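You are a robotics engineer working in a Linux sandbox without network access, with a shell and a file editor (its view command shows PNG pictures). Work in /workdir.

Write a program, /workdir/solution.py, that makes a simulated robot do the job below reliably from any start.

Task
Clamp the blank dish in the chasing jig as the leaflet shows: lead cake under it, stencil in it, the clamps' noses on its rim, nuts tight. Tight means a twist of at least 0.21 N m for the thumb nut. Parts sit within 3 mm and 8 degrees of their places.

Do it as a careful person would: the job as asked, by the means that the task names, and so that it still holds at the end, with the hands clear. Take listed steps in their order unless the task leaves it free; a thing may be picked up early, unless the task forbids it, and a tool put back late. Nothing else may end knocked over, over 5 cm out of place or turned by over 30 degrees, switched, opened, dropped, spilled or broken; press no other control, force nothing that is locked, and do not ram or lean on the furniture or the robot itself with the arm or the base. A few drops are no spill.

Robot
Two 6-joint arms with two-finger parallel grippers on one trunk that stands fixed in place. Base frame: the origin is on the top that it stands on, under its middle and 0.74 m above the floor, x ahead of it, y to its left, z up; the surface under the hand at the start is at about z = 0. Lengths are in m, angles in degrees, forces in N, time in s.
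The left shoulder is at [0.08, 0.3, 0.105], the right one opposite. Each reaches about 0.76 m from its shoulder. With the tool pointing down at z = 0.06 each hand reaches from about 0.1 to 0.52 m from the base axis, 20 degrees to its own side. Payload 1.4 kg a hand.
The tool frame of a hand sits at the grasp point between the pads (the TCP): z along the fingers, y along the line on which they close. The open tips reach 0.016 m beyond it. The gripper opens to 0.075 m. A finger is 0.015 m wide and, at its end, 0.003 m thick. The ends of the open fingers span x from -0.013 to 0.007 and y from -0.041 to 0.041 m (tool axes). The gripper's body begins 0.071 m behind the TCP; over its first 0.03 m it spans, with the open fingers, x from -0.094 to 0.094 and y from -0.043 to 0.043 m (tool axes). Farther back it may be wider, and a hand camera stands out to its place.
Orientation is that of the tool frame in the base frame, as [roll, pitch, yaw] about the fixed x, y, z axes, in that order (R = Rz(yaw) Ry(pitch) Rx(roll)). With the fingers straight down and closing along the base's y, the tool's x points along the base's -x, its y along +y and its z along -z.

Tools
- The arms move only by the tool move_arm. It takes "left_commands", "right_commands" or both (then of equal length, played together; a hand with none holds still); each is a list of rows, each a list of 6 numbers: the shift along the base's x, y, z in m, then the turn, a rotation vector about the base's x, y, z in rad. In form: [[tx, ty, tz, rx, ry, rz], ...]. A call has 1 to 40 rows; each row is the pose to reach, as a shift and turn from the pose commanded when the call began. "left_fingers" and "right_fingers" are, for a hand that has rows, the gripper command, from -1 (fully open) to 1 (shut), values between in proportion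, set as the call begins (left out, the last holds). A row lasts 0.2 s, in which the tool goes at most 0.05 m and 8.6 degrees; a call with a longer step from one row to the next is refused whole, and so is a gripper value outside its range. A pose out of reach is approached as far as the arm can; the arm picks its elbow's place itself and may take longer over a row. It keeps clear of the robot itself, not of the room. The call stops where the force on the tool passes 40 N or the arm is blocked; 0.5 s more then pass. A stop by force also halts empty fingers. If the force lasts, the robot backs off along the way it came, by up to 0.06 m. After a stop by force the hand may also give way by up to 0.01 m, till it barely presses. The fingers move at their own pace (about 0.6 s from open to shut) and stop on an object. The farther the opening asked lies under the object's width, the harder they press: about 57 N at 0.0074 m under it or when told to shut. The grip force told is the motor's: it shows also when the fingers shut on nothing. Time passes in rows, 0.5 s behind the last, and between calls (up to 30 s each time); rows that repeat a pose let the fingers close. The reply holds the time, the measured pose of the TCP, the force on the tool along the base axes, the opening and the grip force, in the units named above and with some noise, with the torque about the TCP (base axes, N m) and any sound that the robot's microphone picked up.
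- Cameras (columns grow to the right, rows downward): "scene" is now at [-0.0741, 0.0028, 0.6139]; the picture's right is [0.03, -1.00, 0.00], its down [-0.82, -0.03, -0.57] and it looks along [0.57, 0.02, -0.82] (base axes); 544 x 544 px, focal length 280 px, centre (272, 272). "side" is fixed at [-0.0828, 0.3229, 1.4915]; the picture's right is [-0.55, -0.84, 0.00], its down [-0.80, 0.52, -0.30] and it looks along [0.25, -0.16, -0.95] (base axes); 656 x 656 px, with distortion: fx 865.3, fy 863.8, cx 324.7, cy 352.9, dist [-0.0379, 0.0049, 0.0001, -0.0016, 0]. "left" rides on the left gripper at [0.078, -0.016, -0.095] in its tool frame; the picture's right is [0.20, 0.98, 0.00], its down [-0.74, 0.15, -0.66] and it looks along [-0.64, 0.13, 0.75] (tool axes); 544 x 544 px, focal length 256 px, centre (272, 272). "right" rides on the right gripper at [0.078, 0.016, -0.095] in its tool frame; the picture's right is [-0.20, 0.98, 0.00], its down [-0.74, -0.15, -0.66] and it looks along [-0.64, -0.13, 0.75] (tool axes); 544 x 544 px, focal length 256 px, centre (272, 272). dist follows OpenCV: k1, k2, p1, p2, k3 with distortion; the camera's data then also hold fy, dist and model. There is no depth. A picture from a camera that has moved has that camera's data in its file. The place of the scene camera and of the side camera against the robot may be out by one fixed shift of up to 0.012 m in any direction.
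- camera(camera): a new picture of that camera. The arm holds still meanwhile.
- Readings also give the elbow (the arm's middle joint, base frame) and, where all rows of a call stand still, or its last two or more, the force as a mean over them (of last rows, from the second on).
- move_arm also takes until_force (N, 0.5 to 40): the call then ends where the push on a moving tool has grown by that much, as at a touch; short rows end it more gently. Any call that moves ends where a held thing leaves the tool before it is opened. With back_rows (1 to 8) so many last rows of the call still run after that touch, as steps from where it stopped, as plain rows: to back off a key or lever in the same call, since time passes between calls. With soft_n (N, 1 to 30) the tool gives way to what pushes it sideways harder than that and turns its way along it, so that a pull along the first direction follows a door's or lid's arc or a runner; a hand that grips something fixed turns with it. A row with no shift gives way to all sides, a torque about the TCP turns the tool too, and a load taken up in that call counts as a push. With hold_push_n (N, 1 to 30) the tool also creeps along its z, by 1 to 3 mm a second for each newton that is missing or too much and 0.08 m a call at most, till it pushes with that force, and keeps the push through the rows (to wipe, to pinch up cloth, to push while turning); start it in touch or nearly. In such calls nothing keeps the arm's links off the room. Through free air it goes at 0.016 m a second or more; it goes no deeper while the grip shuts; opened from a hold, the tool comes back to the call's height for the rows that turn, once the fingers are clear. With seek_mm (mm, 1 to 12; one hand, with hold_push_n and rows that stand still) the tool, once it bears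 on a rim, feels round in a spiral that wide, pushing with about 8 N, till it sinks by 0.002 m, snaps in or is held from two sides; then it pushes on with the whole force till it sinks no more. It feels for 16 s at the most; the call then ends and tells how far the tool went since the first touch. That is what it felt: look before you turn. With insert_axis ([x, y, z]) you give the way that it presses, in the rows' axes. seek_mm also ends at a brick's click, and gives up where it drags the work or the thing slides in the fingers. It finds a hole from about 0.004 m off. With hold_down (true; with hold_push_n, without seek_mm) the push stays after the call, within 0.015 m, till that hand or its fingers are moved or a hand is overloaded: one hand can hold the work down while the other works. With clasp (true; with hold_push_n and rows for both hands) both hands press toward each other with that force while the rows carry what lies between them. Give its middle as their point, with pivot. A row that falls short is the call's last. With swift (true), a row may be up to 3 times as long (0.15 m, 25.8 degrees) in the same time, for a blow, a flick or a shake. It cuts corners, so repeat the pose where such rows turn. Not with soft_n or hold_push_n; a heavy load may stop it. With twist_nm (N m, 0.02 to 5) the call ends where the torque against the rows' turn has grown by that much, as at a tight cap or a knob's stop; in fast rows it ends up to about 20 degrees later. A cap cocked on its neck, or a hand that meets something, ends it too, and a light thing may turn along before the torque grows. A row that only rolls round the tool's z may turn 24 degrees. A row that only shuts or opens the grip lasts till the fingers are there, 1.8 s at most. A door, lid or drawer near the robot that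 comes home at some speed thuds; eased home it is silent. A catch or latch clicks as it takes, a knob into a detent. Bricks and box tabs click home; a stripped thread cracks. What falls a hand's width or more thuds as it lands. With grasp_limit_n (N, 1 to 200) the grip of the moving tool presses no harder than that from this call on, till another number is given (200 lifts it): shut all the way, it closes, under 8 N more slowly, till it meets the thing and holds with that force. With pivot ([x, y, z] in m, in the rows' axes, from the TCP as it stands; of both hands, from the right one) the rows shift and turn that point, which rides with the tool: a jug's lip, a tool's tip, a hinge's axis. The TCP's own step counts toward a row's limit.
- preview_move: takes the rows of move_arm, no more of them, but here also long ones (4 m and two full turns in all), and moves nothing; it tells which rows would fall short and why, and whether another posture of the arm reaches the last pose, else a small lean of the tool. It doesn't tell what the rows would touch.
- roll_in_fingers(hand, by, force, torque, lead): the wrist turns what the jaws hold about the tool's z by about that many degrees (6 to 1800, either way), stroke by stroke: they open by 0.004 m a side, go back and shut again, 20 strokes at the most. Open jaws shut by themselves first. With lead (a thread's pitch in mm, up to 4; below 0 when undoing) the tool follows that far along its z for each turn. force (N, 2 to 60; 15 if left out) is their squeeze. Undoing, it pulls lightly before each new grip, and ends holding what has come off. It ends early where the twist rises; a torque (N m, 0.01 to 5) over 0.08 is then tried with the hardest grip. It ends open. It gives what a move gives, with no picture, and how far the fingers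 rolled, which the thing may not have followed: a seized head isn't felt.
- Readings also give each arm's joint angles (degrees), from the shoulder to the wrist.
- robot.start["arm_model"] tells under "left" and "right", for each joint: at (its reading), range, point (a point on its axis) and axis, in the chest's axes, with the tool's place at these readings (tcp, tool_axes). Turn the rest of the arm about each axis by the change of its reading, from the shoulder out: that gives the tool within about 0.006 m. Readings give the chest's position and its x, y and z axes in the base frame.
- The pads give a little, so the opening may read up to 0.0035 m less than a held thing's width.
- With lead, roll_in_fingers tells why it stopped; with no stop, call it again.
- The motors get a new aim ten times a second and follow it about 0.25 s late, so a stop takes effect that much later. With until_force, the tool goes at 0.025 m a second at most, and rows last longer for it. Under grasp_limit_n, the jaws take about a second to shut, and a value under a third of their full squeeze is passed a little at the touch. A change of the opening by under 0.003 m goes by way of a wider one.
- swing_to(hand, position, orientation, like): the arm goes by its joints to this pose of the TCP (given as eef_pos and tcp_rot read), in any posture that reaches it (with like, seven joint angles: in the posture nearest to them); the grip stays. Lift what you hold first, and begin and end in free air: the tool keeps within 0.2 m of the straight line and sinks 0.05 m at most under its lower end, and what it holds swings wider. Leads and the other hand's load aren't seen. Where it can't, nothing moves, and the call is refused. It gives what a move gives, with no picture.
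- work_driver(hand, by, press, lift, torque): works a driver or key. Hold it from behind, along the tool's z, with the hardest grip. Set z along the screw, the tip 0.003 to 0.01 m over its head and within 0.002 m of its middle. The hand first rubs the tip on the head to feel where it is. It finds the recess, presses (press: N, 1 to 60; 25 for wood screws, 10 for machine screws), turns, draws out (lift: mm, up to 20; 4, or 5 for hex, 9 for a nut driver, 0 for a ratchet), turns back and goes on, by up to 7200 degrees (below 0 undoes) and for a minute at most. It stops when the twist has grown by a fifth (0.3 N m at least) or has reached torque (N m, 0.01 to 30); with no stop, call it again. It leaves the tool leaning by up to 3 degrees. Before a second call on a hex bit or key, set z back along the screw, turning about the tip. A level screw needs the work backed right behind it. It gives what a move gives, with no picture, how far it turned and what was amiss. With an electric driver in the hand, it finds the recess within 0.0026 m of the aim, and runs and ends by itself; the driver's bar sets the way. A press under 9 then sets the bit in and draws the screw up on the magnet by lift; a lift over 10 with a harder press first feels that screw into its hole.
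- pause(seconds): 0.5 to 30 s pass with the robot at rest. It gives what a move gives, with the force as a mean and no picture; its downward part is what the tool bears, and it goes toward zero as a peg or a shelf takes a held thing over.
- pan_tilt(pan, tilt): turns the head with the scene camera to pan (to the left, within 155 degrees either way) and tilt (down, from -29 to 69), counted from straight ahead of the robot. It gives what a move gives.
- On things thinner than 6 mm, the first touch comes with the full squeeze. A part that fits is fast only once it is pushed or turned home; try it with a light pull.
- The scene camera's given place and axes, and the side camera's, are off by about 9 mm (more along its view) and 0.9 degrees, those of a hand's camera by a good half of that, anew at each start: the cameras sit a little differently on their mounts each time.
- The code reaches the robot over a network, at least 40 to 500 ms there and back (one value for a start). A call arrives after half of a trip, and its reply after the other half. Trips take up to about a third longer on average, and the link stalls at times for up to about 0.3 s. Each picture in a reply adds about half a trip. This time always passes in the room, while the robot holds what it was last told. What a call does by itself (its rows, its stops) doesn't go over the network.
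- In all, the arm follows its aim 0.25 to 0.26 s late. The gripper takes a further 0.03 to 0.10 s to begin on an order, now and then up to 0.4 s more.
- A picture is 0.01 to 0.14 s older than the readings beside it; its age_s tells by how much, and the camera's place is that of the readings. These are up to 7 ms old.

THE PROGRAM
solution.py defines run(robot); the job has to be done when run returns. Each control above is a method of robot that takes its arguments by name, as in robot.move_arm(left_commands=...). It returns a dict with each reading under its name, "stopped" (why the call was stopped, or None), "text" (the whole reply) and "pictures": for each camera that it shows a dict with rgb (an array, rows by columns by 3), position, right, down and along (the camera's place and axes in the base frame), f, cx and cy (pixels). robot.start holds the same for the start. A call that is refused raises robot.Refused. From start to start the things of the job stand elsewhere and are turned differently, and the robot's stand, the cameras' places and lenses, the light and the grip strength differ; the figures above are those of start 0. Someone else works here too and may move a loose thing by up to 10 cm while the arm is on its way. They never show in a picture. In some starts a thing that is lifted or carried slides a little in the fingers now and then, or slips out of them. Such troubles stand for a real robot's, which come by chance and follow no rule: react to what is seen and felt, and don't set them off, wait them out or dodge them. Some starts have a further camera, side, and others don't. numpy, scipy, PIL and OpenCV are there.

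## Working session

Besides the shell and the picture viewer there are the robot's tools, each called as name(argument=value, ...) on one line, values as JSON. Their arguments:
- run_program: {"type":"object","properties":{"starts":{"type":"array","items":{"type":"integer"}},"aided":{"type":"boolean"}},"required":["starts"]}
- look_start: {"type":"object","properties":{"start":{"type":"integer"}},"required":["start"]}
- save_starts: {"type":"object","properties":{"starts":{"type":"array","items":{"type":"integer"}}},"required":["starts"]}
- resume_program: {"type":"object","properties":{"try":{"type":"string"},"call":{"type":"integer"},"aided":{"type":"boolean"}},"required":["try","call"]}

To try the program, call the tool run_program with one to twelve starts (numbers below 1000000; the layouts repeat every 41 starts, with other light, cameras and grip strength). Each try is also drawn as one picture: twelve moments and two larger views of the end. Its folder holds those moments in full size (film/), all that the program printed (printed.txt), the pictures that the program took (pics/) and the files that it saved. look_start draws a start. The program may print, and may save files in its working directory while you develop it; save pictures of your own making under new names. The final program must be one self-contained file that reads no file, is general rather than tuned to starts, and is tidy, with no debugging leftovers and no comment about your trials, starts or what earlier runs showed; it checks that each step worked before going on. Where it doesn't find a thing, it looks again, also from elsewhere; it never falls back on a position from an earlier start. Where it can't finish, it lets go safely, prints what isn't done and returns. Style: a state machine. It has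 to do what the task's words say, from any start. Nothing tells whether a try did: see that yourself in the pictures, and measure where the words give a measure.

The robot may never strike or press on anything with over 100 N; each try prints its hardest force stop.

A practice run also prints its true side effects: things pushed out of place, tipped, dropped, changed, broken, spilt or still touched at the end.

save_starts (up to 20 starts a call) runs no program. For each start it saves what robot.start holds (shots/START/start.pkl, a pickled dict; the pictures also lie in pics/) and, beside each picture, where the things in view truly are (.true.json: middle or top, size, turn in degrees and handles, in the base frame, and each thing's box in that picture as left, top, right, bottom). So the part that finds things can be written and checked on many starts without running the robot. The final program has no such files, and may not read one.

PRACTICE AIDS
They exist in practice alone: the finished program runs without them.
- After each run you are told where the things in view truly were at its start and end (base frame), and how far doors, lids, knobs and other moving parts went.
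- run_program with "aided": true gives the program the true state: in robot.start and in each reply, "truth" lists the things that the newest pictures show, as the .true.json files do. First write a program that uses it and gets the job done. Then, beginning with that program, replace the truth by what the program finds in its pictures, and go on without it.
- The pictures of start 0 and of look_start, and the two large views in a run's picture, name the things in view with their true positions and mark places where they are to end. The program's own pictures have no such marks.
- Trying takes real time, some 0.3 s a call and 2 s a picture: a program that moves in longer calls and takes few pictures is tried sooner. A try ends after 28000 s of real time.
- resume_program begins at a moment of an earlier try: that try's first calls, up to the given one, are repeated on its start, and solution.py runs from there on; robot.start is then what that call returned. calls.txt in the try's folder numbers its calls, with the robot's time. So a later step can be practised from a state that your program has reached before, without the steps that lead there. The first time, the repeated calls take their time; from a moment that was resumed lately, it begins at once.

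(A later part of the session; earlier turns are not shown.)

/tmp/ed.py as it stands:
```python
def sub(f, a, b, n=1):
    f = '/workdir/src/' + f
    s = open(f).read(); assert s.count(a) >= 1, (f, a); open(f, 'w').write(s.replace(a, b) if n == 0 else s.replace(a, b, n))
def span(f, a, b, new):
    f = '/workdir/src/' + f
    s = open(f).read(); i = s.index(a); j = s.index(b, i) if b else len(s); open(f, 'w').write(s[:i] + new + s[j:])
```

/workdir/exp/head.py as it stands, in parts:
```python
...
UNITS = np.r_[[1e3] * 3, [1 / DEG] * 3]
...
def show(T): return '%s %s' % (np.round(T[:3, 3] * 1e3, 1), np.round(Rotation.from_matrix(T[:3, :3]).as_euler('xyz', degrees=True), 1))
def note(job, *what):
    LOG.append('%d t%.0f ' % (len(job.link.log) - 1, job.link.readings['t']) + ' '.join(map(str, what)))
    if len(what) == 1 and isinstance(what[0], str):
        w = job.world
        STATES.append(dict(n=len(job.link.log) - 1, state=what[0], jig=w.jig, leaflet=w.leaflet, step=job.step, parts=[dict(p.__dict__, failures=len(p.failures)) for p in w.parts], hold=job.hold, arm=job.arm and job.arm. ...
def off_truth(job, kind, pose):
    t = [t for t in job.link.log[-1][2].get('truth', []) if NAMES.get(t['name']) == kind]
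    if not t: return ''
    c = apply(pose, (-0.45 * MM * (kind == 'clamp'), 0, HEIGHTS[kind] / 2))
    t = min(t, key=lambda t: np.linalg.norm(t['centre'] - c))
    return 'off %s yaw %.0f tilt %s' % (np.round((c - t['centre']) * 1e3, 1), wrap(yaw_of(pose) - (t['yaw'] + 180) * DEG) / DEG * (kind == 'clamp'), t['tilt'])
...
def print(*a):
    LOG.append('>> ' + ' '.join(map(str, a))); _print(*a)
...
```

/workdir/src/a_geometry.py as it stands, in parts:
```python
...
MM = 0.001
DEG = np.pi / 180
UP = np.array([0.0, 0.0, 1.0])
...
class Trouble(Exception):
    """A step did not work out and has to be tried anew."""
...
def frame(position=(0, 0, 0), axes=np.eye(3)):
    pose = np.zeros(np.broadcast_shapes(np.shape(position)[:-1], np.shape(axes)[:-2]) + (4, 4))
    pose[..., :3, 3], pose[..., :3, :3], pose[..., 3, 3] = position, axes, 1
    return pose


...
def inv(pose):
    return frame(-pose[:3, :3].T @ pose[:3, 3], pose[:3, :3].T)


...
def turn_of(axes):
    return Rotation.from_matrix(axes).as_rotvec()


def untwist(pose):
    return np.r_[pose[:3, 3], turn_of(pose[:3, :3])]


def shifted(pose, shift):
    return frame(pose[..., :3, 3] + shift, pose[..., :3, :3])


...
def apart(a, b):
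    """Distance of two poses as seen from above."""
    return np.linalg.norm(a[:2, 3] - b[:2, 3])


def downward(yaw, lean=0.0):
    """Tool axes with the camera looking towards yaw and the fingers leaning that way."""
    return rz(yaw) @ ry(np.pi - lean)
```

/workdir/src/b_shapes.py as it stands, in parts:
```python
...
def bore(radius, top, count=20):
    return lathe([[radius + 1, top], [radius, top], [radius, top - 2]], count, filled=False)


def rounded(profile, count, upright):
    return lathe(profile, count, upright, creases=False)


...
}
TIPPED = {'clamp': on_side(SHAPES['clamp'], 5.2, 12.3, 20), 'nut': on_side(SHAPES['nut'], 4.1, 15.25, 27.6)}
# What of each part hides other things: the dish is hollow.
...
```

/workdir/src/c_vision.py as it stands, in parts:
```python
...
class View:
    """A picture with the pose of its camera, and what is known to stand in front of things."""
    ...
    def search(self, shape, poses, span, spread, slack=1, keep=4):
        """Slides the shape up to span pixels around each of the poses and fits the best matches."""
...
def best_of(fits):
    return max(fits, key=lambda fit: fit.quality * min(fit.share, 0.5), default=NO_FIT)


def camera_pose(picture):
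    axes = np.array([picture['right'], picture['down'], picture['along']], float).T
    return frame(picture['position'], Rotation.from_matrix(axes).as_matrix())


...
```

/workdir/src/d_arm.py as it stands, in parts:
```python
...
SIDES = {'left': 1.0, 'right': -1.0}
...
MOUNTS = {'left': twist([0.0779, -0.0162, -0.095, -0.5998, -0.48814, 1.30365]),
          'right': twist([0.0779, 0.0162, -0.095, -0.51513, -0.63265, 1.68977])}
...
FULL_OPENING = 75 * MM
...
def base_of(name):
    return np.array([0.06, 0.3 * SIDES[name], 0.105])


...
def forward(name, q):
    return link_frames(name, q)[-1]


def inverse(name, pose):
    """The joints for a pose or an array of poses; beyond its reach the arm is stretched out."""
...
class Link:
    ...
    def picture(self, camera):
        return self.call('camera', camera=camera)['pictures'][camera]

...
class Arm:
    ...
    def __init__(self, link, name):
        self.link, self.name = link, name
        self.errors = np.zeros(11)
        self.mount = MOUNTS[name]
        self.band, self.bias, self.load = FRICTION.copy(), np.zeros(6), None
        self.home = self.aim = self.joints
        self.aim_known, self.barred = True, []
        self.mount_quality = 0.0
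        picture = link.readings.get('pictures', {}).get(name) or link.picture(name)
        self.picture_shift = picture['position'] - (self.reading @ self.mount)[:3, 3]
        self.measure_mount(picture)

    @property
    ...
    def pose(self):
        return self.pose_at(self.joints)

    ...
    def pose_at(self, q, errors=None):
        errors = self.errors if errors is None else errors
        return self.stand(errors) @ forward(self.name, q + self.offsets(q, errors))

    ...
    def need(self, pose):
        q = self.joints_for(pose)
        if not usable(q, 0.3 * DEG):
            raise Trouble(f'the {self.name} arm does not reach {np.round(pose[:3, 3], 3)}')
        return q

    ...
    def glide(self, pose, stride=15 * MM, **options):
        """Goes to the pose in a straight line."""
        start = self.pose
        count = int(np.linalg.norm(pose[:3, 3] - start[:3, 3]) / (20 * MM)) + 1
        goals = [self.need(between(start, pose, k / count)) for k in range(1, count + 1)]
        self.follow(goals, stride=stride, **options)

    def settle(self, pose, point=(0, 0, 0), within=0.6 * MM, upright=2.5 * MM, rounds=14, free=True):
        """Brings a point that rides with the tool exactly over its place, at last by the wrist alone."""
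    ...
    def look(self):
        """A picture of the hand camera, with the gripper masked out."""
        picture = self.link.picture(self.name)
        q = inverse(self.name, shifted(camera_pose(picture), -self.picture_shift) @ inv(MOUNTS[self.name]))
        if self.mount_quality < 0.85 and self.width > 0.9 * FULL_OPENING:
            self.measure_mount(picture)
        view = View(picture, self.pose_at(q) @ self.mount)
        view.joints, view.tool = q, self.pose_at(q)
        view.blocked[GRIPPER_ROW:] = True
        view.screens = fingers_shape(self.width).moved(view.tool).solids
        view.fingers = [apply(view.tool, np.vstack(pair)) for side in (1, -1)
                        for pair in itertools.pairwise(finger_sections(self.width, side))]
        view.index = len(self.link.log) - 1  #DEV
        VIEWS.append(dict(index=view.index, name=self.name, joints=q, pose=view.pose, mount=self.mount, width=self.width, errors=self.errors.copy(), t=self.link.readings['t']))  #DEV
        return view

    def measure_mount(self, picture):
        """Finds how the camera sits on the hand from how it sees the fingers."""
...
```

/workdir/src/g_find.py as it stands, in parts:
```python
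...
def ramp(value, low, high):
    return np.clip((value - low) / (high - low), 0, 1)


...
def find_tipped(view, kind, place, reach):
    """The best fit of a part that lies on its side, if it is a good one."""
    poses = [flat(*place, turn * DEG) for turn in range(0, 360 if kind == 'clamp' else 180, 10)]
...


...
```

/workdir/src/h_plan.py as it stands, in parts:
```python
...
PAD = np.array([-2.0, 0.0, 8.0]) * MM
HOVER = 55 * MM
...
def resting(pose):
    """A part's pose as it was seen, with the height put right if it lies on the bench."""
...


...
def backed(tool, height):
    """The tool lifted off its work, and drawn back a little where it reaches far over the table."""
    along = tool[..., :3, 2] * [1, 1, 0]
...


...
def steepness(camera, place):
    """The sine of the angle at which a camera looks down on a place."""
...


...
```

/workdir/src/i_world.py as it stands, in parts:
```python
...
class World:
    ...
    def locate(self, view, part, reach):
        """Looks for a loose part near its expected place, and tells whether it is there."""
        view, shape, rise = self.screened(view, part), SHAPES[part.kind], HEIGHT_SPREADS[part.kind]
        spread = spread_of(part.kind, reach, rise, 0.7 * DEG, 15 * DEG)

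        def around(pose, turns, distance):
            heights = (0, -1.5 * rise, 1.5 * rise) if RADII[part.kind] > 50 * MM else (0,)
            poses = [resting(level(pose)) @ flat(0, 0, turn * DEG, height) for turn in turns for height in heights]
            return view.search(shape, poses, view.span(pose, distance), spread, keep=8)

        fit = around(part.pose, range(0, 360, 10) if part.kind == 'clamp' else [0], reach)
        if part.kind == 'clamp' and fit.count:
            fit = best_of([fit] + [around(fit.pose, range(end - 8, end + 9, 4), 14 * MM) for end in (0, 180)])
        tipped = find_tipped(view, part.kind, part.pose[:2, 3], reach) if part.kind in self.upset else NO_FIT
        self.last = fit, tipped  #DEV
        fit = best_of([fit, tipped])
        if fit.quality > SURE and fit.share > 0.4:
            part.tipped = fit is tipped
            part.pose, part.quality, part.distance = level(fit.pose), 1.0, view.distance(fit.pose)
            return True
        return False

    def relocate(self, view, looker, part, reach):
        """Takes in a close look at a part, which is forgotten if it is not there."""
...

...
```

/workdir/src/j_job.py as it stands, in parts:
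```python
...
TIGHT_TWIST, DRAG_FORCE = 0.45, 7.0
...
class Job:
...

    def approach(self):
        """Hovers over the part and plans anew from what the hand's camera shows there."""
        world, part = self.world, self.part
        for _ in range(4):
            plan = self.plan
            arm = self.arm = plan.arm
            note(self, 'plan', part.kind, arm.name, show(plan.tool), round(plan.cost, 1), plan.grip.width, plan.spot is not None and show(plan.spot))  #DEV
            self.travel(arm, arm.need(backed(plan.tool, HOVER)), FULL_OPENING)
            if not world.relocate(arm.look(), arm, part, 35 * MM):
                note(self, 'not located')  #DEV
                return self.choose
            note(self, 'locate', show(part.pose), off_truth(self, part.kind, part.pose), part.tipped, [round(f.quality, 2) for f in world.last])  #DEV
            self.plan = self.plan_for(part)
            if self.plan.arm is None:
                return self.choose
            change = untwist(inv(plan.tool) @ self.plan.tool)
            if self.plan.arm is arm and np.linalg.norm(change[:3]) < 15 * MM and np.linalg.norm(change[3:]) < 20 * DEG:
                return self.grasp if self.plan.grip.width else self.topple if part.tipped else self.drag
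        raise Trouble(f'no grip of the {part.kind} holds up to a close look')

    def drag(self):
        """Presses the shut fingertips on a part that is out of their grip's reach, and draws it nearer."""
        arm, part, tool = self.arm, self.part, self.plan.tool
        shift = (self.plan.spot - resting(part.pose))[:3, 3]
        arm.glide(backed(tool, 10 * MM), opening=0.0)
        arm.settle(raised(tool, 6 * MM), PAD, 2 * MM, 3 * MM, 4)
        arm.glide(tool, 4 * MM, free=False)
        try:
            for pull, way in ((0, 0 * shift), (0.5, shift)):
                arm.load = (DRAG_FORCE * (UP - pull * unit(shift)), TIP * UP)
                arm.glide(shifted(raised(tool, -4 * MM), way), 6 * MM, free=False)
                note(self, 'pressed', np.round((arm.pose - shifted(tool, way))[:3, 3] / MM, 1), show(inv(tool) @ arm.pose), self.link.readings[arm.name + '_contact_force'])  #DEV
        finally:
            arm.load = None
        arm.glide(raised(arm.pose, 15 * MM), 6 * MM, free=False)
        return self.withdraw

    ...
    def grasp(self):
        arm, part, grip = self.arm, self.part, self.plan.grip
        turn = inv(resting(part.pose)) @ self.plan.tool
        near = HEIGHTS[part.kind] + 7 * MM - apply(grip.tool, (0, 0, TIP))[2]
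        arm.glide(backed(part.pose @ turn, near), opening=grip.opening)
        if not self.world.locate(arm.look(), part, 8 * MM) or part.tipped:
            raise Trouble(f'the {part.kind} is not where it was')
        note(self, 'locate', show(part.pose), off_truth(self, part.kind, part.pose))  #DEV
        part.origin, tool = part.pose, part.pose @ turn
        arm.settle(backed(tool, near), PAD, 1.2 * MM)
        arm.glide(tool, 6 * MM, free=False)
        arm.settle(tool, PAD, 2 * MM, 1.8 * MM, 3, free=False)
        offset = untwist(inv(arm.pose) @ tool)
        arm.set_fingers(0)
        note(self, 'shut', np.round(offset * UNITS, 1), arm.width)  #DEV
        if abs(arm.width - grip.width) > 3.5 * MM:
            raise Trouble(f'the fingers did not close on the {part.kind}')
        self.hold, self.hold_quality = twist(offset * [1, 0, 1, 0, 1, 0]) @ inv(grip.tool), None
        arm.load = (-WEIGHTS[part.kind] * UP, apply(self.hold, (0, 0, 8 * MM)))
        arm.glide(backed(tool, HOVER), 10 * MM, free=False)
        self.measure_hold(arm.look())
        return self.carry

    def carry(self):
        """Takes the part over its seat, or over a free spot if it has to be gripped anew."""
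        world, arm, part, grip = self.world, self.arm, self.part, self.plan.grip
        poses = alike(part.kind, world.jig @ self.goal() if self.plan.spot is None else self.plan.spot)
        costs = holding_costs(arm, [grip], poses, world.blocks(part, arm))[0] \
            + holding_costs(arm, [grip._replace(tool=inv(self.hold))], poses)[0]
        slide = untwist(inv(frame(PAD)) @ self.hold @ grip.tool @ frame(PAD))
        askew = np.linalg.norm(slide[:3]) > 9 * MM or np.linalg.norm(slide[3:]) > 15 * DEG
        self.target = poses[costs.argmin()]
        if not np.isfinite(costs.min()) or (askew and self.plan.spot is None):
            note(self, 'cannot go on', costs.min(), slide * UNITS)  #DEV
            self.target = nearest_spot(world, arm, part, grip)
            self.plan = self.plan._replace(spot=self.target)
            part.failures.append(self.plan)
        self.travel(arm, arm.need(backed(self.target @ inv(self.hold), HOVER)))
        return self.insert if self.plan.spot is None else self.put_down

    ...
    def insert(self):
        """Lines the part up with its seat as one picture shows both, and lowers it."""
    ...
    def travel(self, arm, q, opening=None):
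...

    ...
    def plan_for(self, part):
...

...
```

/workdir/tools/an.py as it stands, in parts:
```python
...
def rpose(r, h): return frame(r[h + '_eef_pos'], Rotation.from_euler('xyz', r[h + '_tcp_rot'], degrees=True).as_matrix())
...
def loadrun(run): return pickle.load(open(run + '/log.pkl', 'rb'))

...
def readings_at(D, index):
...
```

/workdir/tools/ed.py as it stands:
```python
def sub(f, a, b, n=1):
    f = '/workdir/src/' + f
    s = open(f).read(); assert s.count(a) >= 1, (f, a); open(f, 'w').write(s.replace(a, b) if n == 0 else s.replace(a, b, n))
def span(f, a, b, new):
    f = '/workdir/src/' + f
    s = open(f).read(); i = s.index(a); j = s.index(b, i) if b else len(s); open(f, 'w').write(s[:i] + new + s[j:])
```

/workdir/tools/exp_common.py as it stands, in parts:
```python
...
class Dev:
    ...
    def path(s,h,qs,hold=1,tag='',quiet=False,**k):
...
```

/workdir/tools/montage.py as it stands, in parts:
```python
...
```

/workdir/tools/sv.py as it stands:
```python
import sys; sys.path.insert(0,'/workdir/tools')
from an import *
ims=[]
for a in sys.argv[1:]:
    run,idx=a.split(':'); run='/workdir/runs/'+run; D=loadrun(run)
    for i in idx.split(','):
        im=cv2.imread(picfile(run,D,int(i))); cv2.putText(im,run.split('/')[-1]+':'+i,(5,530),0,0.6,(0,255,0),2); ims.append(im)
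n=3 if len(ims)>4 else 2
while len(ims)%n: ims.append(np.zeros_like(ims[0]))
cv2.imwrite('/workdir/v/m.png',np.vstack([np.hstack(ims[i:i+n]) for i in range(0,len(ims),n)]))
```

```bash
cd /workdir && export OMP_NUM_THREADS=1 OPENBLAS_NUM_THREADS=1 && python3 - <<'E'
import sys; sys.path.insert(0,'tools')
from an import *
D=loadrun('runs/025_start3')
print([k for k in D['log'][594][2]])
for v in D['views']:
    if v['name']=='right' and (v['index']<25 or 300<v['index']<370 or 575<v['index']<600 or v['index']>735):
        i=v['index']; r=readings_at(D,i); P=rpose(r,'right'); pic=D['log'][i][3]['right']
        C=camera_pose(pic); d=inv(P@MOUNTS['right'])@C
        print(i,np.round((forward('right',v['joints'])-P)[:3,3]*1e3,2),np.round(turn_of(forward('right',v['joints'])[:3,:3]@P[:3,:3].T)/DEG,2),'cam',np.round((C-P@MOUNTS['right'])[:3,3]*1e3,1),np.round(v['joints']/DEG),pic.get('age_s'))
E
```

```text
['stopped', 'text', 'taken', 'truth']
16 [ 0.18 -0.5  -0.55] [-0.03  0.06  0.05] cam [-0.3 -0.4 -1.3] [56. 16. 86. 60. -4. -2.] 0.087
18 [ 0.54  0.15 -0.35] [-0.   -0.02  0.07] cam [ 0.1  0.3 -1.2] [  9. -17. 115.  75. -45. -93.] 0.085
20 [ 0.94  0.27 -0.3 ] [ 0.02  0.   -0.08] cam [ 0.4  0.6 -1.1] [82. 24. 79. 80. 43. 98.] 0.095
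22 [ 0.7   0.16 -0.59] [-0.07 -0.02  0.02] cam [ 0.1  0.3 -1.4] [ 80. -36. 129.  49.  23.  22.] 0.102
301 [ 0.26 -0.69 -0.19] [-0.06  0.1   0.  ] cam [-0.2 -0.5 -0.8] [ 48.  17.  83.  71.  -1. -14.] 0.1
303 [-0.08 -0.78  0.52] [-0.05  0.13  0.02] cam [-0.4 -0.6 -0.2] [  9.  28.  87.  77.  17. -51.] 0.108
305 [ 0.15 -0.94 -0.02] [-0.07  0.01  0.08] cam [-0.4 -0.7 -0.8] [  9.  28.  96.  68.  17. -51.] 0.099
313 [ 0.01 -0.96  0.43] [-0.01  0.05  0.02] cam [-0.5 -0.8 -0.4] [  9.  28.  89.  77.  18. -51.] 0.107
315 [ 1.92 -0.23  0.31] [-0.14  0.05  0.09] cam [ 1.5  0.2 -0.5] [  54.   40.   48.   82.   21. -115.] 0.107
323 [ 1.6  -0.35  0.38] [-0.09  0.03 -0.01] cam [ 1.1 -0.  -0.4] [  54.   37.   64.   70.   21. -114.] 0.085
337 [ 1.56 -0.31  0.15] [-0.06 -0.01  0.03] cam [ 1.  -0.  -0.7] [  53.   38.   63.   70.   20. -114.] 0.103
346 [ 1.81 -0.49  0.17] [-0.03 -0.02 -0.02] cam [ 1.2 -0.3 -0.6] [  53.   38.   61.   71.   20. -115.] 0.094
356 [ 1.46 -0.4   0.19] [-0.09  0.04 -0.01] cam [ 1.  -0.1 -0.6] [  53.   38.   61.   72.   19. -115.] 0.108
365 [ 1.67 -0.26  0.24] [-0.02  0.05  0.02] cam [ 1.2 -0.1 -0.6] [  53.   38.   61.   72.   19. -115.] 0.096
369 [ 1.3  -0.53  0.37] [-0.06  0.09  0.05] cam [ 0.9 -0.2 -0.5] [  52.   38.   60.   73.   18. -115.] 0.082
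578 [0.95 0.87 0.27] [-0.03  0.02  0.  ] cam [ 0.4  1.1 -0.6] [-19.  43.  64.  80. -16.  68.] 0.098
581 [ 1.84 -0.01  0.16] [-0.08  0.03  0.17] cam [ 1.4  0.4 -0.7] [  54.   40.   51.   80.   21. -115.] 0.11
585 [ 1.7  -0.14  0.27] [-0.04  0.01 -0.02] cam [ 1.1  0.1 -0.6] [  54.   38.   64.   69.   21. -114.] 0.104
588 [ 1.36 -0.4   0.08] [-0.11  0.04  0.03] cam [ 0.9 -0.  -0.7] [  54.   37.   63.   69.   22. -114.] 0.095
591 [ 1.54 -0.01  0.61] [-0.02 -0.05 -0.03] cam [ 0.8  0.2 -0.2] [  54.   37.   63.   69.   21. -114.] 0.101
593 [ 1.56 -0.52  0.29] [-0.05  0.01 -0.01] cam [ 1.  -0.3 -0.5] [  54.   37.   63.   69.   22. -114.] 0.106
594 [ 1.57 -0.51  0.39] [-0.05  0.   -0.01] cam [ 1.  -0.3 -0.4] [  54.   37.   63.   69.   22. -114.] 0.113
598 [ 1.63 -0.26  0.27] [-0.02  0.06  0.03] cam [ 1.2 -0.1 -0.6] [  54.   37.   63.   69.   22. -114.] 0.106
739 [ 1.61 -0.44  0.14] [-0.1   0.04  0.03] cam [ 1.1 -0.1 -0.7] [  55.   36.   55.   77.   24. -114.] 0.097
741 [ 0.54 -0.18 -0.33] [-0.03  0.11 -0.07] cam [-0.   0.1 -1. ] [ 31.  41.  61.  60.  -9. -29.] 0.094
743 [ 0.7  -0.35 -0.54] [-0.09  0.02 -0.  ] cam [ 0.1 -0.1 -1.2] [ 31.  41.  70.  51.  -8. -30.] 0.087
751 [ 0.4  -0.41 -0.38] [-0.06  0.04 -0.04] cam [-0.2 -0.2 -1.1] [ 31.  40.  62.  60.  -8. -30.] 0.091
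753 [ 0.25 -0.12  0.01] [ 0.03  0.05 -0.13] cam [-0.5  0.1 -0.8] [61. 39. 45. 75.  1. -1.] 0.085
759 [ 0.27 -0.11 -0.27] [-0.09  0.05  0.06] cam [-0.2  0.  -0.9] [61. 35. 60. 63.  2. -0.] 0.114
766 [ 0.08 -0.64 -0.18] [-0.09  0.08 -0.02] cam [-0.4 -0.4 -0.8] [61. 40. 42. 77.  1. -1.] 0.084
782 [ 0.04  0.32 -0.46] [-0.03  0.06 -0.04] cam [-0.4  0.5 -1.2] [-18.  31.  76.  63.   2.  -5.] 0.096
784 [ 0.64 -0.01 -0.13] [-0.16 -0.01  0.01] cam [ 0.   0.3 -1.1] [-19.  31.  85.  53.   2.  -5.] 0.087
790 [0.22 0.   0.38] [-0.1   0.02  0.04] cam [-0.4  0.2 -0.5] [-19.  30.  77.  62.   2.  -5.] 0.103
792 [ 0.45 -0.57 -0.08] [-0.07 -0.    0.  ] cam [-0.1 -0.4 -0.8] [ 49.  17.  78.  75.  -0. -13.] 0.087
795 [ 0.31 -0.56 -0.54] [-0.03  0.   -0.01] cam [-0.3 -0.4 -1.3] [ 49.  15.  89.  65.  -1. -13.] 0.098
804 [ 0.25 -0.51 -0.36] [-0.02  0.04  0.  ] cam [-0.3 -0.4 -1.1] [ 49.  16.  89.  65.  -1. -13.] 0.099
811 [ 0.45 -0.83 -0.14] [-0.04  0.08  0.02] cam [ 0.  -0.7 -0.8] [ 49.  17.  78.  75.  -1. -13.] 0.087
1039 [ 1.19 -0.56 -0.15] [-0.06  0.01  0.03] cam [ 0.7 -0.3 -0.9] [ 55.  15.  90.  76.   0. -97.] 0.089
1151 [ 0.    0.19 -0.13] [-0.08  0.06  0.03] cam [-0.5  0.4 -0.9] [44. 22. 80. 77.  2. 46.] 0.092
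```

```bash
cd /workdir && export OMP_NUM_THREADS=1 OPENBLAS_NUM_THREADS=1 && cat > tools/pc1.py <<'E'
import sys; sys.path.insert(0,'/workdir/tools')
from an import *
for run in sorted(glob.glob(sys.argv[1])):
    D=loadrun(run)
    for h in SIDES:
        A=[];b=[];rot=[];rotb=[]
        for v in D['views']:
            if v['name']!=h: continue
            i=v['index']; P=rpose(readings_at(D,i),h); C=camera_pose(D['log'][i][3][h]); N=P@MOUNTS[h]
            A.append(np.c_[np.eye(3),P[:3,:3]]); b.append((C-N)[:3,3]*1e3); rot.append(turn_of(P[:3,:3].T@C[:3,:3]@MOUNTS[h][:3,:3].T)/DEG)
        A=np.vstack(A); b=np.concatenate(b); x=np.linalg.lstsq(np.vstack([A,0.3*np.eye(6)]),np.r_[b,np.zeros(6)],rcond=None)[0]; res=(b-A@x).reshape(-1,3)
        print(run[5:],h[0],len(res),'base',x[:3],'tool',x[3:],'res',res.std(0),'max %.1f'%np.abs(res).max(),'rot',np.mean(rot,0),np.std(rot,0))
E
python3 tools/pc1.py 'runs/025_start*'
```

```text
025_start1 l 99 base [-1.3  -0.9   0.49] tool [-0.05  0.1   0.23] res [0.2  0.19 0.2 ] max 0.9 rot [-0.01 -0.01 -0.02] [0.04 0.05 0.05]
025_start1 r 10 base [ 0.49  0.27 -0.1 ] tool [-0.02  0.07  0.11] res [0.14 0.15 0.2 ] max 0.3 rot [ 0.01  0.   -0.01] [0.04 0.05 0.07]
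025_start15 l 84 base [ 1.11 -0.53  0.29] tool [0.02 0.04 0.09] res [0.21 0.19 0.19] max 0.8 rot [ 0.01  0.   -0.05] [0.05 0.05 0.06]
025_start15 r 9 base [-0.1   0.17  0.13] tool [-0.05 -0.03  0.3 ] res [0.11 0.23 0.33] max 0.9 rot [ 0.02  0.01 -0.01] [0.05 0.04 0.1 ]
025_start19 l 10 base [-0.84 -1.26  0.48] tool [-0.01  0.22  0.28] res [0.18 0.14 0.19] max 0.3 rot [ 0.02 -0.02  0.  ] [0.05 0.03 0.07]
025_start19 r 103 base [ 0.28  0.22 -0.07] tool [-0.06 -0.04  0.12] res [0.2  0.19 0.23] max 0.9 rot [ 0.01  0.01 -0.02] [0.06 0.05 0.06]
025_start2 l 4 base [ 1.31 -0.21  0.33] tool [ 0.16  0.06 -0.05] res [0.1  0.02 0.17] max 0.2 rot [-0.01 -0.03  0.03] [0.05 0.03 0.08]
025_start2 r 98 base [-0.26  0.07 -0.09] tool [-0.06 -0.08  0.07] res [0.15 0.17 0.18] max 0.7 rot [0.   0.   0.01] [0.04 0.05 0.04]
025_start27 l 83 base [1.32 0.39 0.32] tool [-0.07  0.04  0.08] res [0.17 0.15 0.15] max 0.5 rot [ 0.04 -0.   -0.03] [0.04 0.05 0.03]
025_start27 r 9 base [-0.4   0.01 -0.12] tool [-0.09 -0.15  0.04] res [0.11 0.07 0.2 ] max 0.4 rot [ 0.03  0.01 -0.04] [0.05 0.03 0.05]
025_start28 l 81 base [-1.63  0.36  0.47] tool [0.02 0.01 0.15] res [0.2  0.22 0.2 ] max 0.8 rot [-0.    0.06 -0.01] [0.06 0.06 0.09]
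025_start28 r 4 base [0.7  0.21 0.07] tool [0.08 0.12 0.06] res [0.15 0.27 0.23] max 0.4 rot [-0.09 -0.03 -0.02] [0.04 0.05 0.11]
025_start29 l 83 base [0.88 0.88 0.38] tool [-0.05  0.05  0.15] res [0.19 0.19 0.18] max 0.8 rot [-0.04  0.06 -0.07] [0.09 0.08 0.06]
025_start29 r 22 base [-0.28 -0.06  0.02] tool [-0.04 -0.09  0.2 ] res [0.14 0.16 0.19] max 0.4 rot [-0.06 -0.06 -0.07] [0.05 0.06 0.07]
025_start3 l 30 base [-0.48 -0.93  0.41] tool [-0.01 -0.01  0.25] res [0.14 0.23 0.16] max 0.7 rot [ 0.04  0.01 -0.04] [0.04 0.06 0.1 ]
025_start3 r 151 base [ 0.18  0.22 -0.06] tool [0.75 0.1  0.79] res [0.18 0.2  0.26] max 1.9 rot [-0.02  0.01 -0.03] [0.06 0.05 0.05]
025_start30 l 53 base [-0.27 -1.36  0.45] tool [-0.03  0.    0.25] res [0.16 0.18 0.23] max 1.2 rot [ 0.02 -0.05 -0.03] [0.07 0.05 0.06]
025_start30 r 59 base [ 0.19  0.3  -0.28] tool [-0.1  -0.05 -0.11] res [0.19 0.19 0.17] max 0.4 rot [ 0.06 -0.01 -0.05] [0.04 0.08 0.05]
025_start6 l 100 base [-0.75  1.6   0.31] tool [-0.04  0.05 -0.04] res [0.2  0.16 0.16] max 0.9 rot [-0.    0.04  0.05] [0.05 0.06 0.04]
025_start6 r 4 base [ 0.18 -0.03 -0.26] tool [-0.04 -0.15 -0.25] res [0.2  0.29 0.44] max 0.7 rot [-0.03 -0.04  0.06] [0.04 0.06 0.09]
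025_start7 l 84 base [-0.9   1.31  0.43] tool [-0.02  0.09  0.17] res [0.2  0.19 0.26] max 1.5 rot [ 0.04 -0.02  0.04] [0.07 0.06 0.05]
025_start7 r 9 base [ 0.29 -0.48 -0.16] tool [-0.15  0.12  0.04] res [0.21 0.19 0.29] max 0.7 rot [0.08 0.04 0.02] [0.05 0.08 0.04]
025_start8 l 29 base [1.14 0.67 0.48] tool [-0.   -0.01  0.23] res [0.2  0.16 0.2 ] max 0.6 rot [ 0.02  0.04 -0.05] [0.06 0.04 0.05]
025_start8 r 83 base [-0.26 -0.07  0.02] tool [-0.03 -0.06  0.16] res [0.19 0.2  0.18] max 0.5 rot [-0.02  0.04 -0.05] [0.05 0.06 0.06]
```

```bash
cd /workdir && python3 - <<'E'
import sys; sys.path.insert(0,'tools')
from ed import *
sub('d_arm.py', """        picture = link.readings.get('pictures', {}).get(name) or link.picture(name)
        self.picture_shift = picture['position'] - (self.reading @ self.mount)[:3, 3]
        self.measure_mount(picture)
""", """        self.measure_mount(link.readings.get('pictures', {}).get(name) or link.picture(name))
""")
sub('d_arm.py', """        q = inverse(self.name, shifted(camera_pose(picture), -self.picture_shift) @ inv(MOUNTS[self.name]))
""", "")
sub('d_arm.py', """        view = View(picture, self.pose_at(q) @ self.mount)
        view.joints, view.tool = q, self.pose_at(q)
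""", """        view = View(picture, self.pose @ self.mount)
        view.joints, view.tool = self.joints, self.pose
""")
sub('d_arm.py', "joints=q, pose=view.pose", "joints=view.joints, pose=view.pose")
E
for s in 19 1 6; do grep -B4 -A6 ">> grasp" runs/025_start$s/notes.txt | cut -c1-170; echo; done; grep -B4 -A4 ">> drag" runs/025_start1/notes.txt | cut -c1-170
```

```text
363 t909 approach
363 t909 plan nut right [ 136.4 -366.1   18.4] [-180.  -40. -180.] 31.5 0.0263 False
365 t917 locate [ 132.5 -366.5   -1.1] [0. 0. 0.] off [-0.5  1.5 -1.6] yaw -0 tilt 0 False [0.66, 0.0]
365 t917 grasp
>> grasp: the nut is not where it was
367 t924 recover
369 t929 choose
369 t929 approach
369 t929 plan nut right [ 136.1 -366.5   18.4] [-180.  -40. -180.] 33.1 0.0263 False
371 t932 locate [ 133.2 -366.6   -1.2] [ 0.  0. -0.] off [ 0.2  1.4 -1.7] yaw -0 tilt 0 False [0.68, 0.0]
371 t932 grasp
>> grasp: the nut is not where it was
373 t938 recover
375 t944 choose
375 t944 approach
375 t944 plan nut right [ 136.9 -366.6   18.4] [-180.  -40.  180.] 34.6 0.0263 False
377 t946 locate [ 133.  -366.7   -1.2] [ 0.  0. -0.] off [-0.   1.3 -1.7] yaw -0 tilt 0 False [0.66, 0.0]
377 t946 grasp

143 t365 locate [201.7  26.5  -1.3] [ 0.   0.  34.2] off [ 3.3 -0.7 -1.3] yaw 0 tilt 0 False [0.78, 0.0]
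143 t365 plan clamp left [204.4  28.4  18.2] [180.   10.   34.2] 3.5 0.0195 False
146 t377 locate [200.7  24.8  -0.8] [ 0.   0.  34.9] off [ 2.3 -2.4 -0.8] yaw 1 tilt 0 False [0.61, 0.0]
146 t377 grasp
>> grasp: the clamp is not where it was
148 t385 recover
150 t391 choose
150 t391 approach
150 t391 plan clamp right [  13.4 -167.9   18.6] [180. -20. -40.] 29.8 0.0195 [245.5 -46.3   0. ] [  0.   0. 165.]
156 t429 locate [  16.2 -168.1   -1. ] [  0.    0.  -37.6] off [ 1.9  0.2 -1. ] yaw 0 tilt 0 False [0.79, 0.56]
156 t429 plan clamp left [  16.4 -168.1   27.4] [-180.  -15. -165.] 27.2 0.0 [  94.2 -123.1    0. ] [  0.    0.  -37.6]

40 t158 locate [640.6 454.7  -0.4] [ 0.  0. -0.] off [-0.4  0.7 -0.4] yaw 0 tilt 0 False [1.0, 0.0]
40 t158 grasp
42 t165 locate [640.2 455.8   0. ] [ 0.  0. -0.] off [-0.8  1.8  0. ] yaw 0 tilt 0
54 t186 shut [4.  0.2 6.4 0.3 0.5 0.2] 0.0
>> grasp: the fingers did not close on the cake
54 t186 recover
56 t191 choose
56 t191 approach
56 t191 plan cake left [634.2 454.2  20.7] [-180.   35. -165.] 13.4 0.055 False
58 t192 locate [643.  447.2   0.8] [ 0.  0. -0.] off [-1.   0.2  0.8] yaw 0 tilt 0 False [0.99, 0.0]
58 t192 grasp

156 t429 locate [  16.2 -168.1   -1. ] [  0.    0.  -37.6] off [ 1.9  0.2 -1. ] yaw 0 tilt 0 False [0.79, 0.56]
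156 t429 plan clamp left [  16.4 -168.1   27.4] [-180.  -15. -165.] 27.2 0.0 [  94.2 -123.1    0. ] [  0.    0.  -37.6]
161 t476 locate [  16.6 -169.7   -0.6] [  0.    0.  -38.9] off [ 2.2 -1.4 -0.6] yaw -1 tilt 0 False [0.85, 0.52]
161 t476 drag
>> drag: the left arm stopped: out of reach
163 t491 recover
165 t496 choose
165 t496 approach
165 t496 plan clamp left [320.1 -80.5  18.2] [180.   10.   87.2] 2.9 0.0195 False
```

```bash
cd /workdir && export OMP_NUM_THREADS=1 OPENBLAS_NUM_THREADS=1 && python3 - <<'E'
import sys; sys.path.insert(0,'tools')
from an import *
def dump(run,lo,hi,h):
    D=loadrun(run)
    for i in range(lo,hi):
        c,a,r,p=D['log'][i]
        if c=='camera': print(i,[(t['centre'],t['tilt']) for t in r['truth'] if 'cake' in t['name']]); continue
        print(i,c,len(a.get(h+'_commands',[])),np.round(np.array(a[h+'_commands'][-1])*[1e3,1e3,1e3,57.3,57.3,57.3],1),np.array(r[h+'_eef_pos'])*1e3,r[h+'_tcp_rot'],r[h+'_contact_force'],r[h+'_gripper_width'],r['stopped'])
dump('runs/025_start6',39,59,'left')
E
grep -B6 "^40 t158 locate" runs/025_start6/notes.txt | cut -c1-200;  sed -n '/^58 t192 grasp/,/carry/p' runs/025_start6/notes.txt | cut -c1-200; python3 tools/sv.py 025_start1:146,148 025_start6:42,58
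```

```text
39 move_arm 35 [ 730.1 -148.5 -130.5   20.1   -8.1 -107.3] [620.3 439.4  77.7] [-179.5, 33.6, -167.5] [-11.9, -3.0, -2.2] 0.0753 None
40 [([0.641, 0.454, 0.007], 0)]
41 move_arm 12 [  5.3  13.  -51.4   0.    1.2   1.8] [628.7 448.   27.4] [-179.6, 32.2, -166.8] [-10.3, -2.1, 0.2] 0.0753 None
42 [([0.641, 0.454, 0.007], 0)]
43 move_arm 6 [-0.7  1.1 13.7  0.3 -1.2  0.2] [629.9 448.5  28. ] [-179.6, 32.6, -166.8] [5.8, 1.3, 1.3] 0.0753 None
44 move_arm 5 [ 8.4  2.5  4.9  1.9 -1.3  0.6] [634.5 452.7  30.4] [179.0, 34.0, -166.9] [-1.5, -1.3, 0.1] 0.0753 None
45 move_arm 5 [-10.8  -5.2 -10.6  -2.8   2.4  -0.9] [633.8 452.3  29.8] [179.5, 33.9, -166.8] [7.0, 2.1, 1.9] 0.0753 None
46 move_arm 4 [ 3.1  4.1  9.   2.2 -0.7  0.9] [634.1 452.6  30.2] [179.4, 33.9, -166.8] [0.3, -0.4, -1.8] 0.0753 None
47 move_arm 4 [-5.3 -1.  -9.2 -0.3  1.5  0.1] [633.3 453.4  29.8] [179.2, 33.8, -166.7] [8.3, 2.0, 1.6] 0.0753 None
48 move_arm 4 [ 4.8 -3.8  8.4 -1.2 -1.4 -0.9] [632.3 452.2  29.9] [179.4, 33.3, -166.8] [-7.4, -3.2, -3.8] 0.0753 None
49 move_arm 5 [ -1.9   4.6 -14.    1.4   0.9   0.9] [630.4 452.7  27. ] [179.2, 33.1, -166.7] [7.5, 0.9, 2.2] 0.0753 None
50 move_arm 3 [ 1.1 -4.6  3.1 -1.5  0.  -0.9] [632.8 452.7  31. ] [179.4, 33.4, -166.7] [-15.8, -4.0, -2.3] 0.0753 None
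51 move_arm 7 [  2.9   4.4 -18.   -0.3  -0.2  -0.7] [635.7 453.7  26.1] [179.9, 34.1, -166.7] [0.8, -0.6, 3.5] 0.0753 None
52 move_arm 6 [ 0.8 -0.9  6.7  0.6  0.   0.9] [636.1 453.9  26.1] [179.8, 34.1, -166.6] [-8.0, -1.6, -0.1] 0.0753 None
53 move_arm 5 [ 2.3  0.7  1.   0.2 -0.6  0.2] [636.1 454.   26.1] [179.9, 34.1, -166.6] [-5.8, -2.0, 1.0] 0.0753 None
54 move_arm 4 [0. 0. 0. 0. 0. 0.] [639.1 457.   29.3] [179.3, 34.9, -166.6] [-8.7, -2.6, -0.2] 0.0 None
55 move_arm 5 [ 1.3  2.6 15.   0.8 -1.4  0.3] [638.9 457.7  30.1] [179.2, 35.0, -166.5] [7.4, 1.2, 1.4] 0.0729 None
56 move_arm 12 [-15.4  -3.4  57.5   0.3  -1.    0.2] [623.5 453.8  61.9] [179.3, 33.6, -166.4] [5.7, 1.7, -3.0] 0.0729 None
57 move_arm 4 [ -9.4  -7.1 -10.5  -1.8   2.5  -1.7] [617.6 450.2  61.3] [-179.9, 32.4, -166.4] [17.4, 3.6, 2.5] 0.0729 None
58 [([0.644, 0.447, 0.007], 0)]
36 t139 scene 36 [3.  3.6 2.4] [ 0.1 -0.   0. ] 0.82 401 0.65
38 t145 scene 38 [ 2.9 -4.2 -1.3] [-0.2 -0.1 -0.2] 0.82 625 1.0
38 t145 ca(644,454 q1.00) cl(67,-91 q0.89) cl(228,4 q0.84) cl(143,34 q0.86) cl(321,346 q0.73) cl(295,21 q0.64) di(300,418 q0.81) nu(410,-11 q1.00) nu(273,-40 q1.00) nu(184,-111 q1.00) st(563,343 q0.96
38 t145 choose
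38 t145 approach
38 t145 plan cake left [637.5 452.1  20.7] [-180.   35. -165.] 12.1 0.055 False
40 t158 locate [640.6 454.7  -0.4] [ 0.  0. -0.] off [-0.4  0.7 -0.4] yaw 0 tilt 0 False [1.0, 0.0]
58 t192 grasp
60 t198 locate [644.4 445.5  -0.6] [ 0.  0. -0.] off [ 0.4 -1.5 -0.6] yaw 0 tilt 0
66 t209 shut [ 1.  -0.4 -0.  -0.2  0.3 -0.1] 0.0539
68 t213 hold 68 [ 0.9 -0.1 -0.6] [-0.4 -0.4  0.2] 0.99 67 off [ 1.1 -0.1  2.4] yaw 0 tilt 1
68 t213 carry
```

View /workdir/v/m.png

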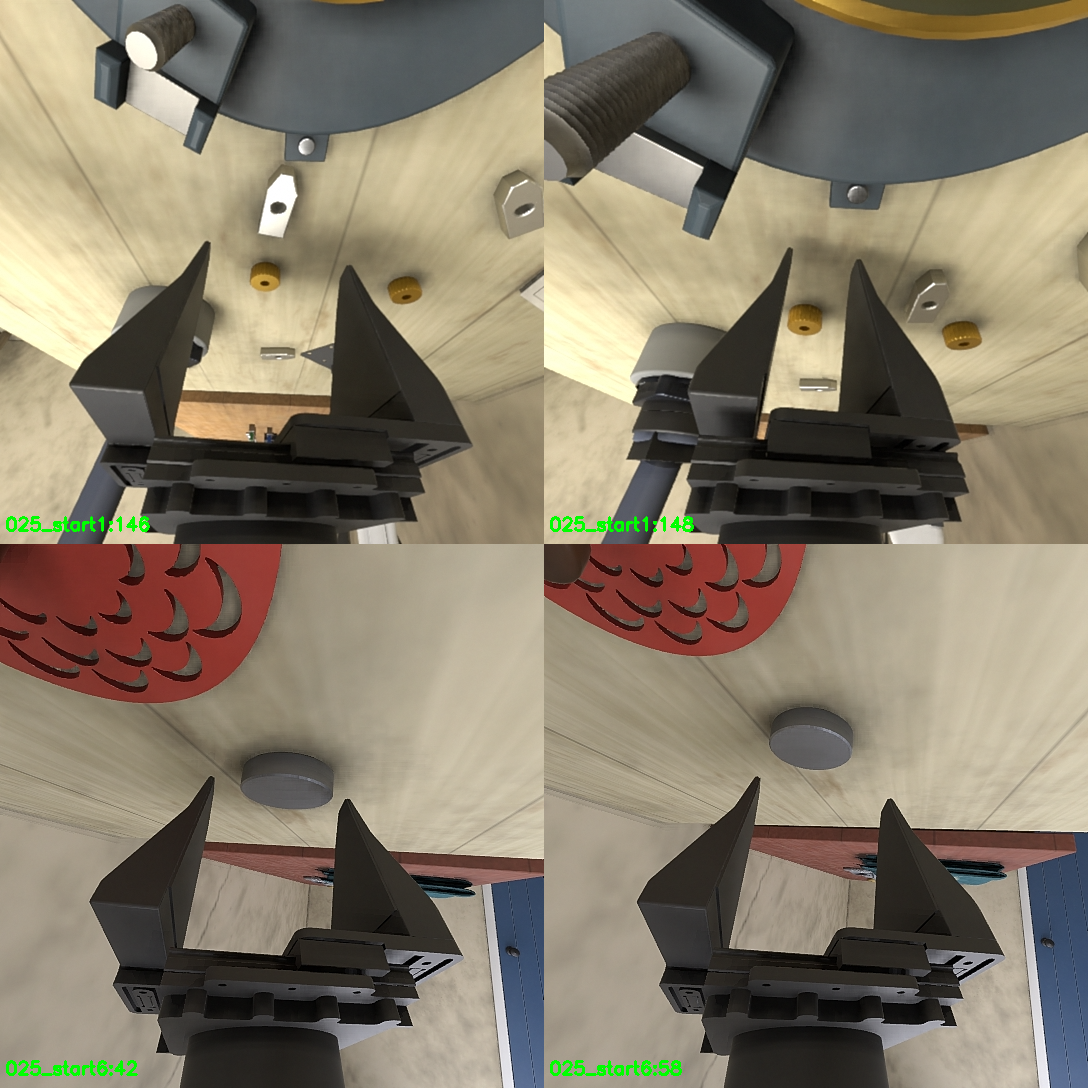

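```bash
cd /workdir && python3 - <<'E'
import glob,re,numpy as np
rows=[]
for run in sorted(glob.glob('runs/02[25]_start*')):
    kind=None
    for l in open(run+'/notes.txt'):
        m=re.search(r' plan (\w+) ',l)
        if m: kind=m[1]
        m=re.search(r' shut \[(.*?)\] (\S+)',l)
        if m:
            x=np.array(m[1].split(),float); rows.append(x)
            if np.abs(x[:3]).max()>2.5: print(run[5:],kind,l.strip())
rows=np.array(rows); print(len(rows),rows.std(0),rows.mean(0))
E
grep -c MISSED runs/025_start*/notes.txt | tr '\n' ' '; grep -B5 MISSED runs/025_start2/notes.txt | cut -c1-140
```

```text
022_start16 stencil 104 t294 shut [ 1.6  0.5  3.   0.   0.3 -0.1] 0.0207
022_start16 stencil 122 t332 shut [ 2.8  0.2  2.3  0.1  0.5 -0.2] 0.0202
022_start18 stencil 106 t260 shut [ 0.6 -0.4  2.7 -0.4  0.   0.3] 0.0204
022_start21 cake 46 t149 shut [-0.4 -0.6  2.9  0.2  0.2  0.1] 0.0536
022_start23 cake 53 t178 shut [ 0.9  0.7 -3.5 -0.3  0.3 -0. ] 0.0547
022_start23 stencil 110 t291 shut [-3.5  0.3 -2.3  0.3 -0.5 -0.1] 0.0205
025_start1 stencil 104 t287 shut [-3.8 -0.4 -2.5  0.5 -0.4 -0.1] 0.0207
025_start15 stencil 156 t483 shut [ 4.4 -0.2  4.1 -0.4  0.6 -0. ] 0.0204
025_start19 nut 385 t964 shut [-1.7 -0.4  2.6 -0.1 -0.5  0.2] 0.0254
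025_start27 clamp 197 t473 shut [-0.1  0.5  3.1  0.2  0.1  0.2] 0.0191
025_start28 nut 247 t629 shut [ 1.4  0.4  3.1 -0.   0.4  0.1] 0.0265
025_start3 clamp 166 t418 shut [ 0.6  2.8  0.2 -0.6  0.3  0.2] 0.0193
025_start6 cake 54 t186 shut [4.  0.2 6.4 0.3 0.5 0.2] 0.0
025_start7 cake 46 t154 shut [ 1.1  0.1  5.1  0.2 -0.  -0.1] 0.0532
271 [0.9475667  0.73174427 1.10959428 0.22175863 0.22618572 0.18899042] [ 0.04354244  0.07195572  0.3904059   0.00922509  0.02472325 -0.00147601]
runs/025_start1/notes.txt:1 runs/025_start15/notes.txt:0 runs/025_start19/notes.txt:0 runs/025_start2/notes.txt:4 runs/025_start27/notes.txt:1 runs/025_start28/notes.txt:0 runs/025_start29/notes.txt:0 runs/025_start3/notes.txt:13 runs/025_start30/notes.txt:2 runs/025_start6/notes.txt:0 runs/025_start7/notes.txt:0 runs/025_start8/notes.txt:0 302 t680 jig 302 [ 0.8  1.2 -0.1] [ 0.1 -0.   0.5] 0.66 139
302 t680 hold 302 [-0.   0.   0.1] [ 0.  -0.2  0. ] 0.9 55 off [-1.4  1.2 -3. ] yaw -0 tilt 1
302 t680 miss [ 0.6 -0.3  1.8]
303 t682 dipped [-1.3 -0.9  5.9] [-1.   0.2  0.1]
304 t684 lower [-1.2 -0.2  6. ] [ 0.9  0.4 -0.2]
304 t684 MISSED 0
--
317 t699 jig 317 [ 0.6  0.4 -0.4] [ 0.2 -0.1  0.3] 0.78 120
317 t699 hold 317 [ 0.  0. -0.] [ 0. -0.  0.] 0.91 54 off [-1.4  0.4 -3.7] yaw -0 tilt 1
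317 t699 miss [ 0.  -0.3  1. ]
318 t702 dipped [-1.1 -0.7  6.5] [-1.4  0.4  0.1]
319 t704 lower [-1.1 -0.3  6.4] [1.1 0.2 0.1]
319 t704 MISSED 1
--
323 t708 jig 323 [ 0.6  0.8 -0.4] [ 0.2 -0.1  0.3] 0.76 120
323 t708 hold 323 [ 0.  -0.  -0.1] [ 0. -0.  0.] 0.88 54 off [-1.1  1.1 -3.9] yaw -0 tilt 2
323 t708 miss [-0.3 -0.6  0.2]
324 t711 dipped [-1.1 -0.6  6.5] [-1.8  0.5  0. ]
325 t713 lower [-1.1  0.   6.4] [1.1 0.1 0.1]
325 t713 MISSED 2
--
329 t717 jig 329 [ 0.6  0.6 -0.2] [ 0.3 -0.3  0.1] 0.77 124
329 t717 hold 329 [ 0.  0. -0.] [0.  0.1 0. ] 0.86 54 off [-1.5  0.9 -3.4] yaw -0 tilt 2
329 t717 miss [-0.3  0.2 -0.5]
330 t720 dipped [-1.8  0.1  6.7] [-1.6  0.3  0.2]
331 t722 lower [-1.6  1.   6.5] [ 1.3  0.  -0.2]
331 t722 MISSED 3
```

```bash
cd /workdir && export OMP_NUM_THREADS=1 OPENBLAS_NUM_THREADS=1 && python3 - <<'E'
import sys; sys.path.insert(0,'tools')
from ed import *
sub('j_job.py', "arm.settle(tool, PAD, 2 * MM, 1.8 * MM, 3, free=False)", "arm.settle(tool, PAD, 2 * MM, 1.8 * MM, 6, free=False)")
sub('b_shapes.py', """TIPPED = {""", """# Seen from straight above, a nut shows mostly its gleaming top.
NUT_TOP = rounded([[0, 15], [12.65, 15], [12.65, 15.25], [0, 15.25]], 48, 0) + bore(4.1, 15.25)
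TIPPED = {""")
sub('i_world.py', """        tipped = find_tipped(""", """        if part.kind == 'nut' and fit.quality < 0.55 and steepness(view.pose, part.pose[:3, 3]) > 0.95:
            fit = best_of([fit, view.search(NUT_TOP, [resting(part.pose)], view.span(part.pose, reach), spread)])
        tipped = find_tipped(""")
span('j_job.py', "    def approach(self):", "    def drag(self):", '''    def approach(self):
        """Hovers over the part and plans anew from what the hand's camera shows there."""
        world, part = self.world, self.part
        for attempt in range(5):
            plan, before = self.plan, resting(part.pose)
            arm = self.arm = plan.arm
            note(self, 'plan', part.kind, arm.name, show(plan.tool), round(plan.cost, 1), plan.grip.width, plan.spot is not None and show(plan.spot))  #DEV
            self.travel(arm, arm.need(backed(plan.tool, HOVER)), FULL_OPENING)
            if not world.relocate(arm.look(), arm, part, 35 * MM):
                note(self, 'not located')  #DEV
                return self.choose
            note(self, 'locate', show(part.pose), off_truth(self, part.kind, part.pose), part.tipped, [round(f.quality, 2) for f in world.last])  #DEV
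            if attempt > 1 and near(before, resting(part.pose), 3 * MM, 4 * DEG):
                self.plan = plan._replace(tool=resting(part.pose) @ inv(before) @ plan.tool)
            else:
                self.plan = self.plan_for(part)
            if self.plan.arm is None:
                return self.choose
            if self.plan.arm is arm and near(plan.tool, self.plan.tool, 15 * MM, 20 * DEG):
                return self.grasp if self.plan.grip.width else self.topple if part.tipped else self.drag
        raise Trouble(f'no grip of the {part.kind} holds up to a close look')

''')
sub('a_geometry.py', '''def downward(yaw''', '''def near(a, b, distance, angle):
    change = untwist(inv(a) @ b)
    return np.linalg.norm(change[:3]) < distance and np.linalg.norm(change[3:]) < angle


def downward(yaw''')
sub('j_job.py', """        shift = (self.plan.spot - resting(part.pose))[:3, 3]
        arm.glide(backed(tool, 10 * MM), opening=0.0)
""", """        shift = (self.plan.spot - resting(part.pose))[:3, 3]
        force = DRAG_FORCE * (1 - 0.18 * ramp(apart(tool, frame(base_of(arm.name))), 0.55, 0.66))
        arm.glide(backed(tool, 10 * MM), opening=0.0)
""")
sub('j_job.py', "arm.load = (DRAG_FORCE * (UP", "arm.load = (force * (UP")
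sub('j_job.py', """        slide = untwist(inv(frame(PAD)) @ self.hold @ grip.tool @ frame(PAD))
        askew = np.linalg.norm(slide[:3]) > 9 * MM or np.linalg.norm(slide[3:]) > 15 * DEG
""", """        askew = not near(frame(PAD), self.hold @ grip.tool @ frame(PAD), 9 * MM, 15 * DEG)
""")
sub('j_job.py', "note(self, 'cannot go on', costs.min(), slide * UNITS)", "note(self, 'cannot go on', costs.min(), askew)")
E
grep -n "\bnear\b" src/*.py | grep -v '"""' | cut -c1-170
```

```text
src/a_geometry.py:104:def near(a, b, distance, angle):
src/b_shapes.py:96:def loft(near, far, count, cap=0):
src/b_shapes.py:98:    middle = np.vstack([near, far]).mean(0)
src/b_shapes.py:101:        normal = unit(np.cross(far[j] - near[i], far[i] - near[j]))
src/b_shapes.py:102:        normals.append(normal * np.sign(normal @ (near[i] + near[j] + far[i] + far[j] - 4 * middle)))
src/b_shapes.py:104:        rows += edge(near[i], far[i], normals[i - 1], normals[i], count, False)
src/b_shapes.py:105:        rows += edge(near[i], near[j], UP, normals[i], cap, False)
src/b_shapes.py:106:    return Shape(rows, [solid(np.vstack([near, far]))])
src/h_plan.py:236:def viewpoints(space, target, near, far, count=2500):
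src/h_plan.py:241:    sight = unit(RANDOM.uniform([-0.2, -0.5, 1], [0.2, -0.25, 1], (count, 3))) * RANDOM.uniform(near, far, (count, 1))
src/j_job.py:148:            if attempt > 1 and near(before, resting(part.pose), 3 * MM, 4 * DEG):
src/j_job.py:154:            if self.plan.arm is arm and near(plan.tool, self.plan.tool, 15 * MM, 20 * DEG):
src/j_job.py:201:        near = HEIGHTS[part.kind] + 7 * MM - apply(grip.tool, (0, 0, TIP))[2]
src/j_job.py:202:        arm.glide(backed(part.pose @ turn, near), opening=grip.opening)
src/j_job.py:207:        arm.settle(backed(tool, near), PAD, 1.2 * MM)
src/j_job.py:227:        askew = not near(frame(PAD), self.hold @ grip.tool @ frame(PAD), 9 * MM, 15 * DEG)
src/j_job.py:440:    def face(self, arm, place, near, far):
src/j_job.py:442:        options = viewpoints(self.space(arm), place, near, far)
src/j_job.py:472:            near = nut.turned > 1700 * DEG
src/j_job.py:473:            count = 1 if twist_now > 0.15 else 2 if nut.tightenings else 3 if near else len(path)
src/j_job.py:478:            if not near:
```

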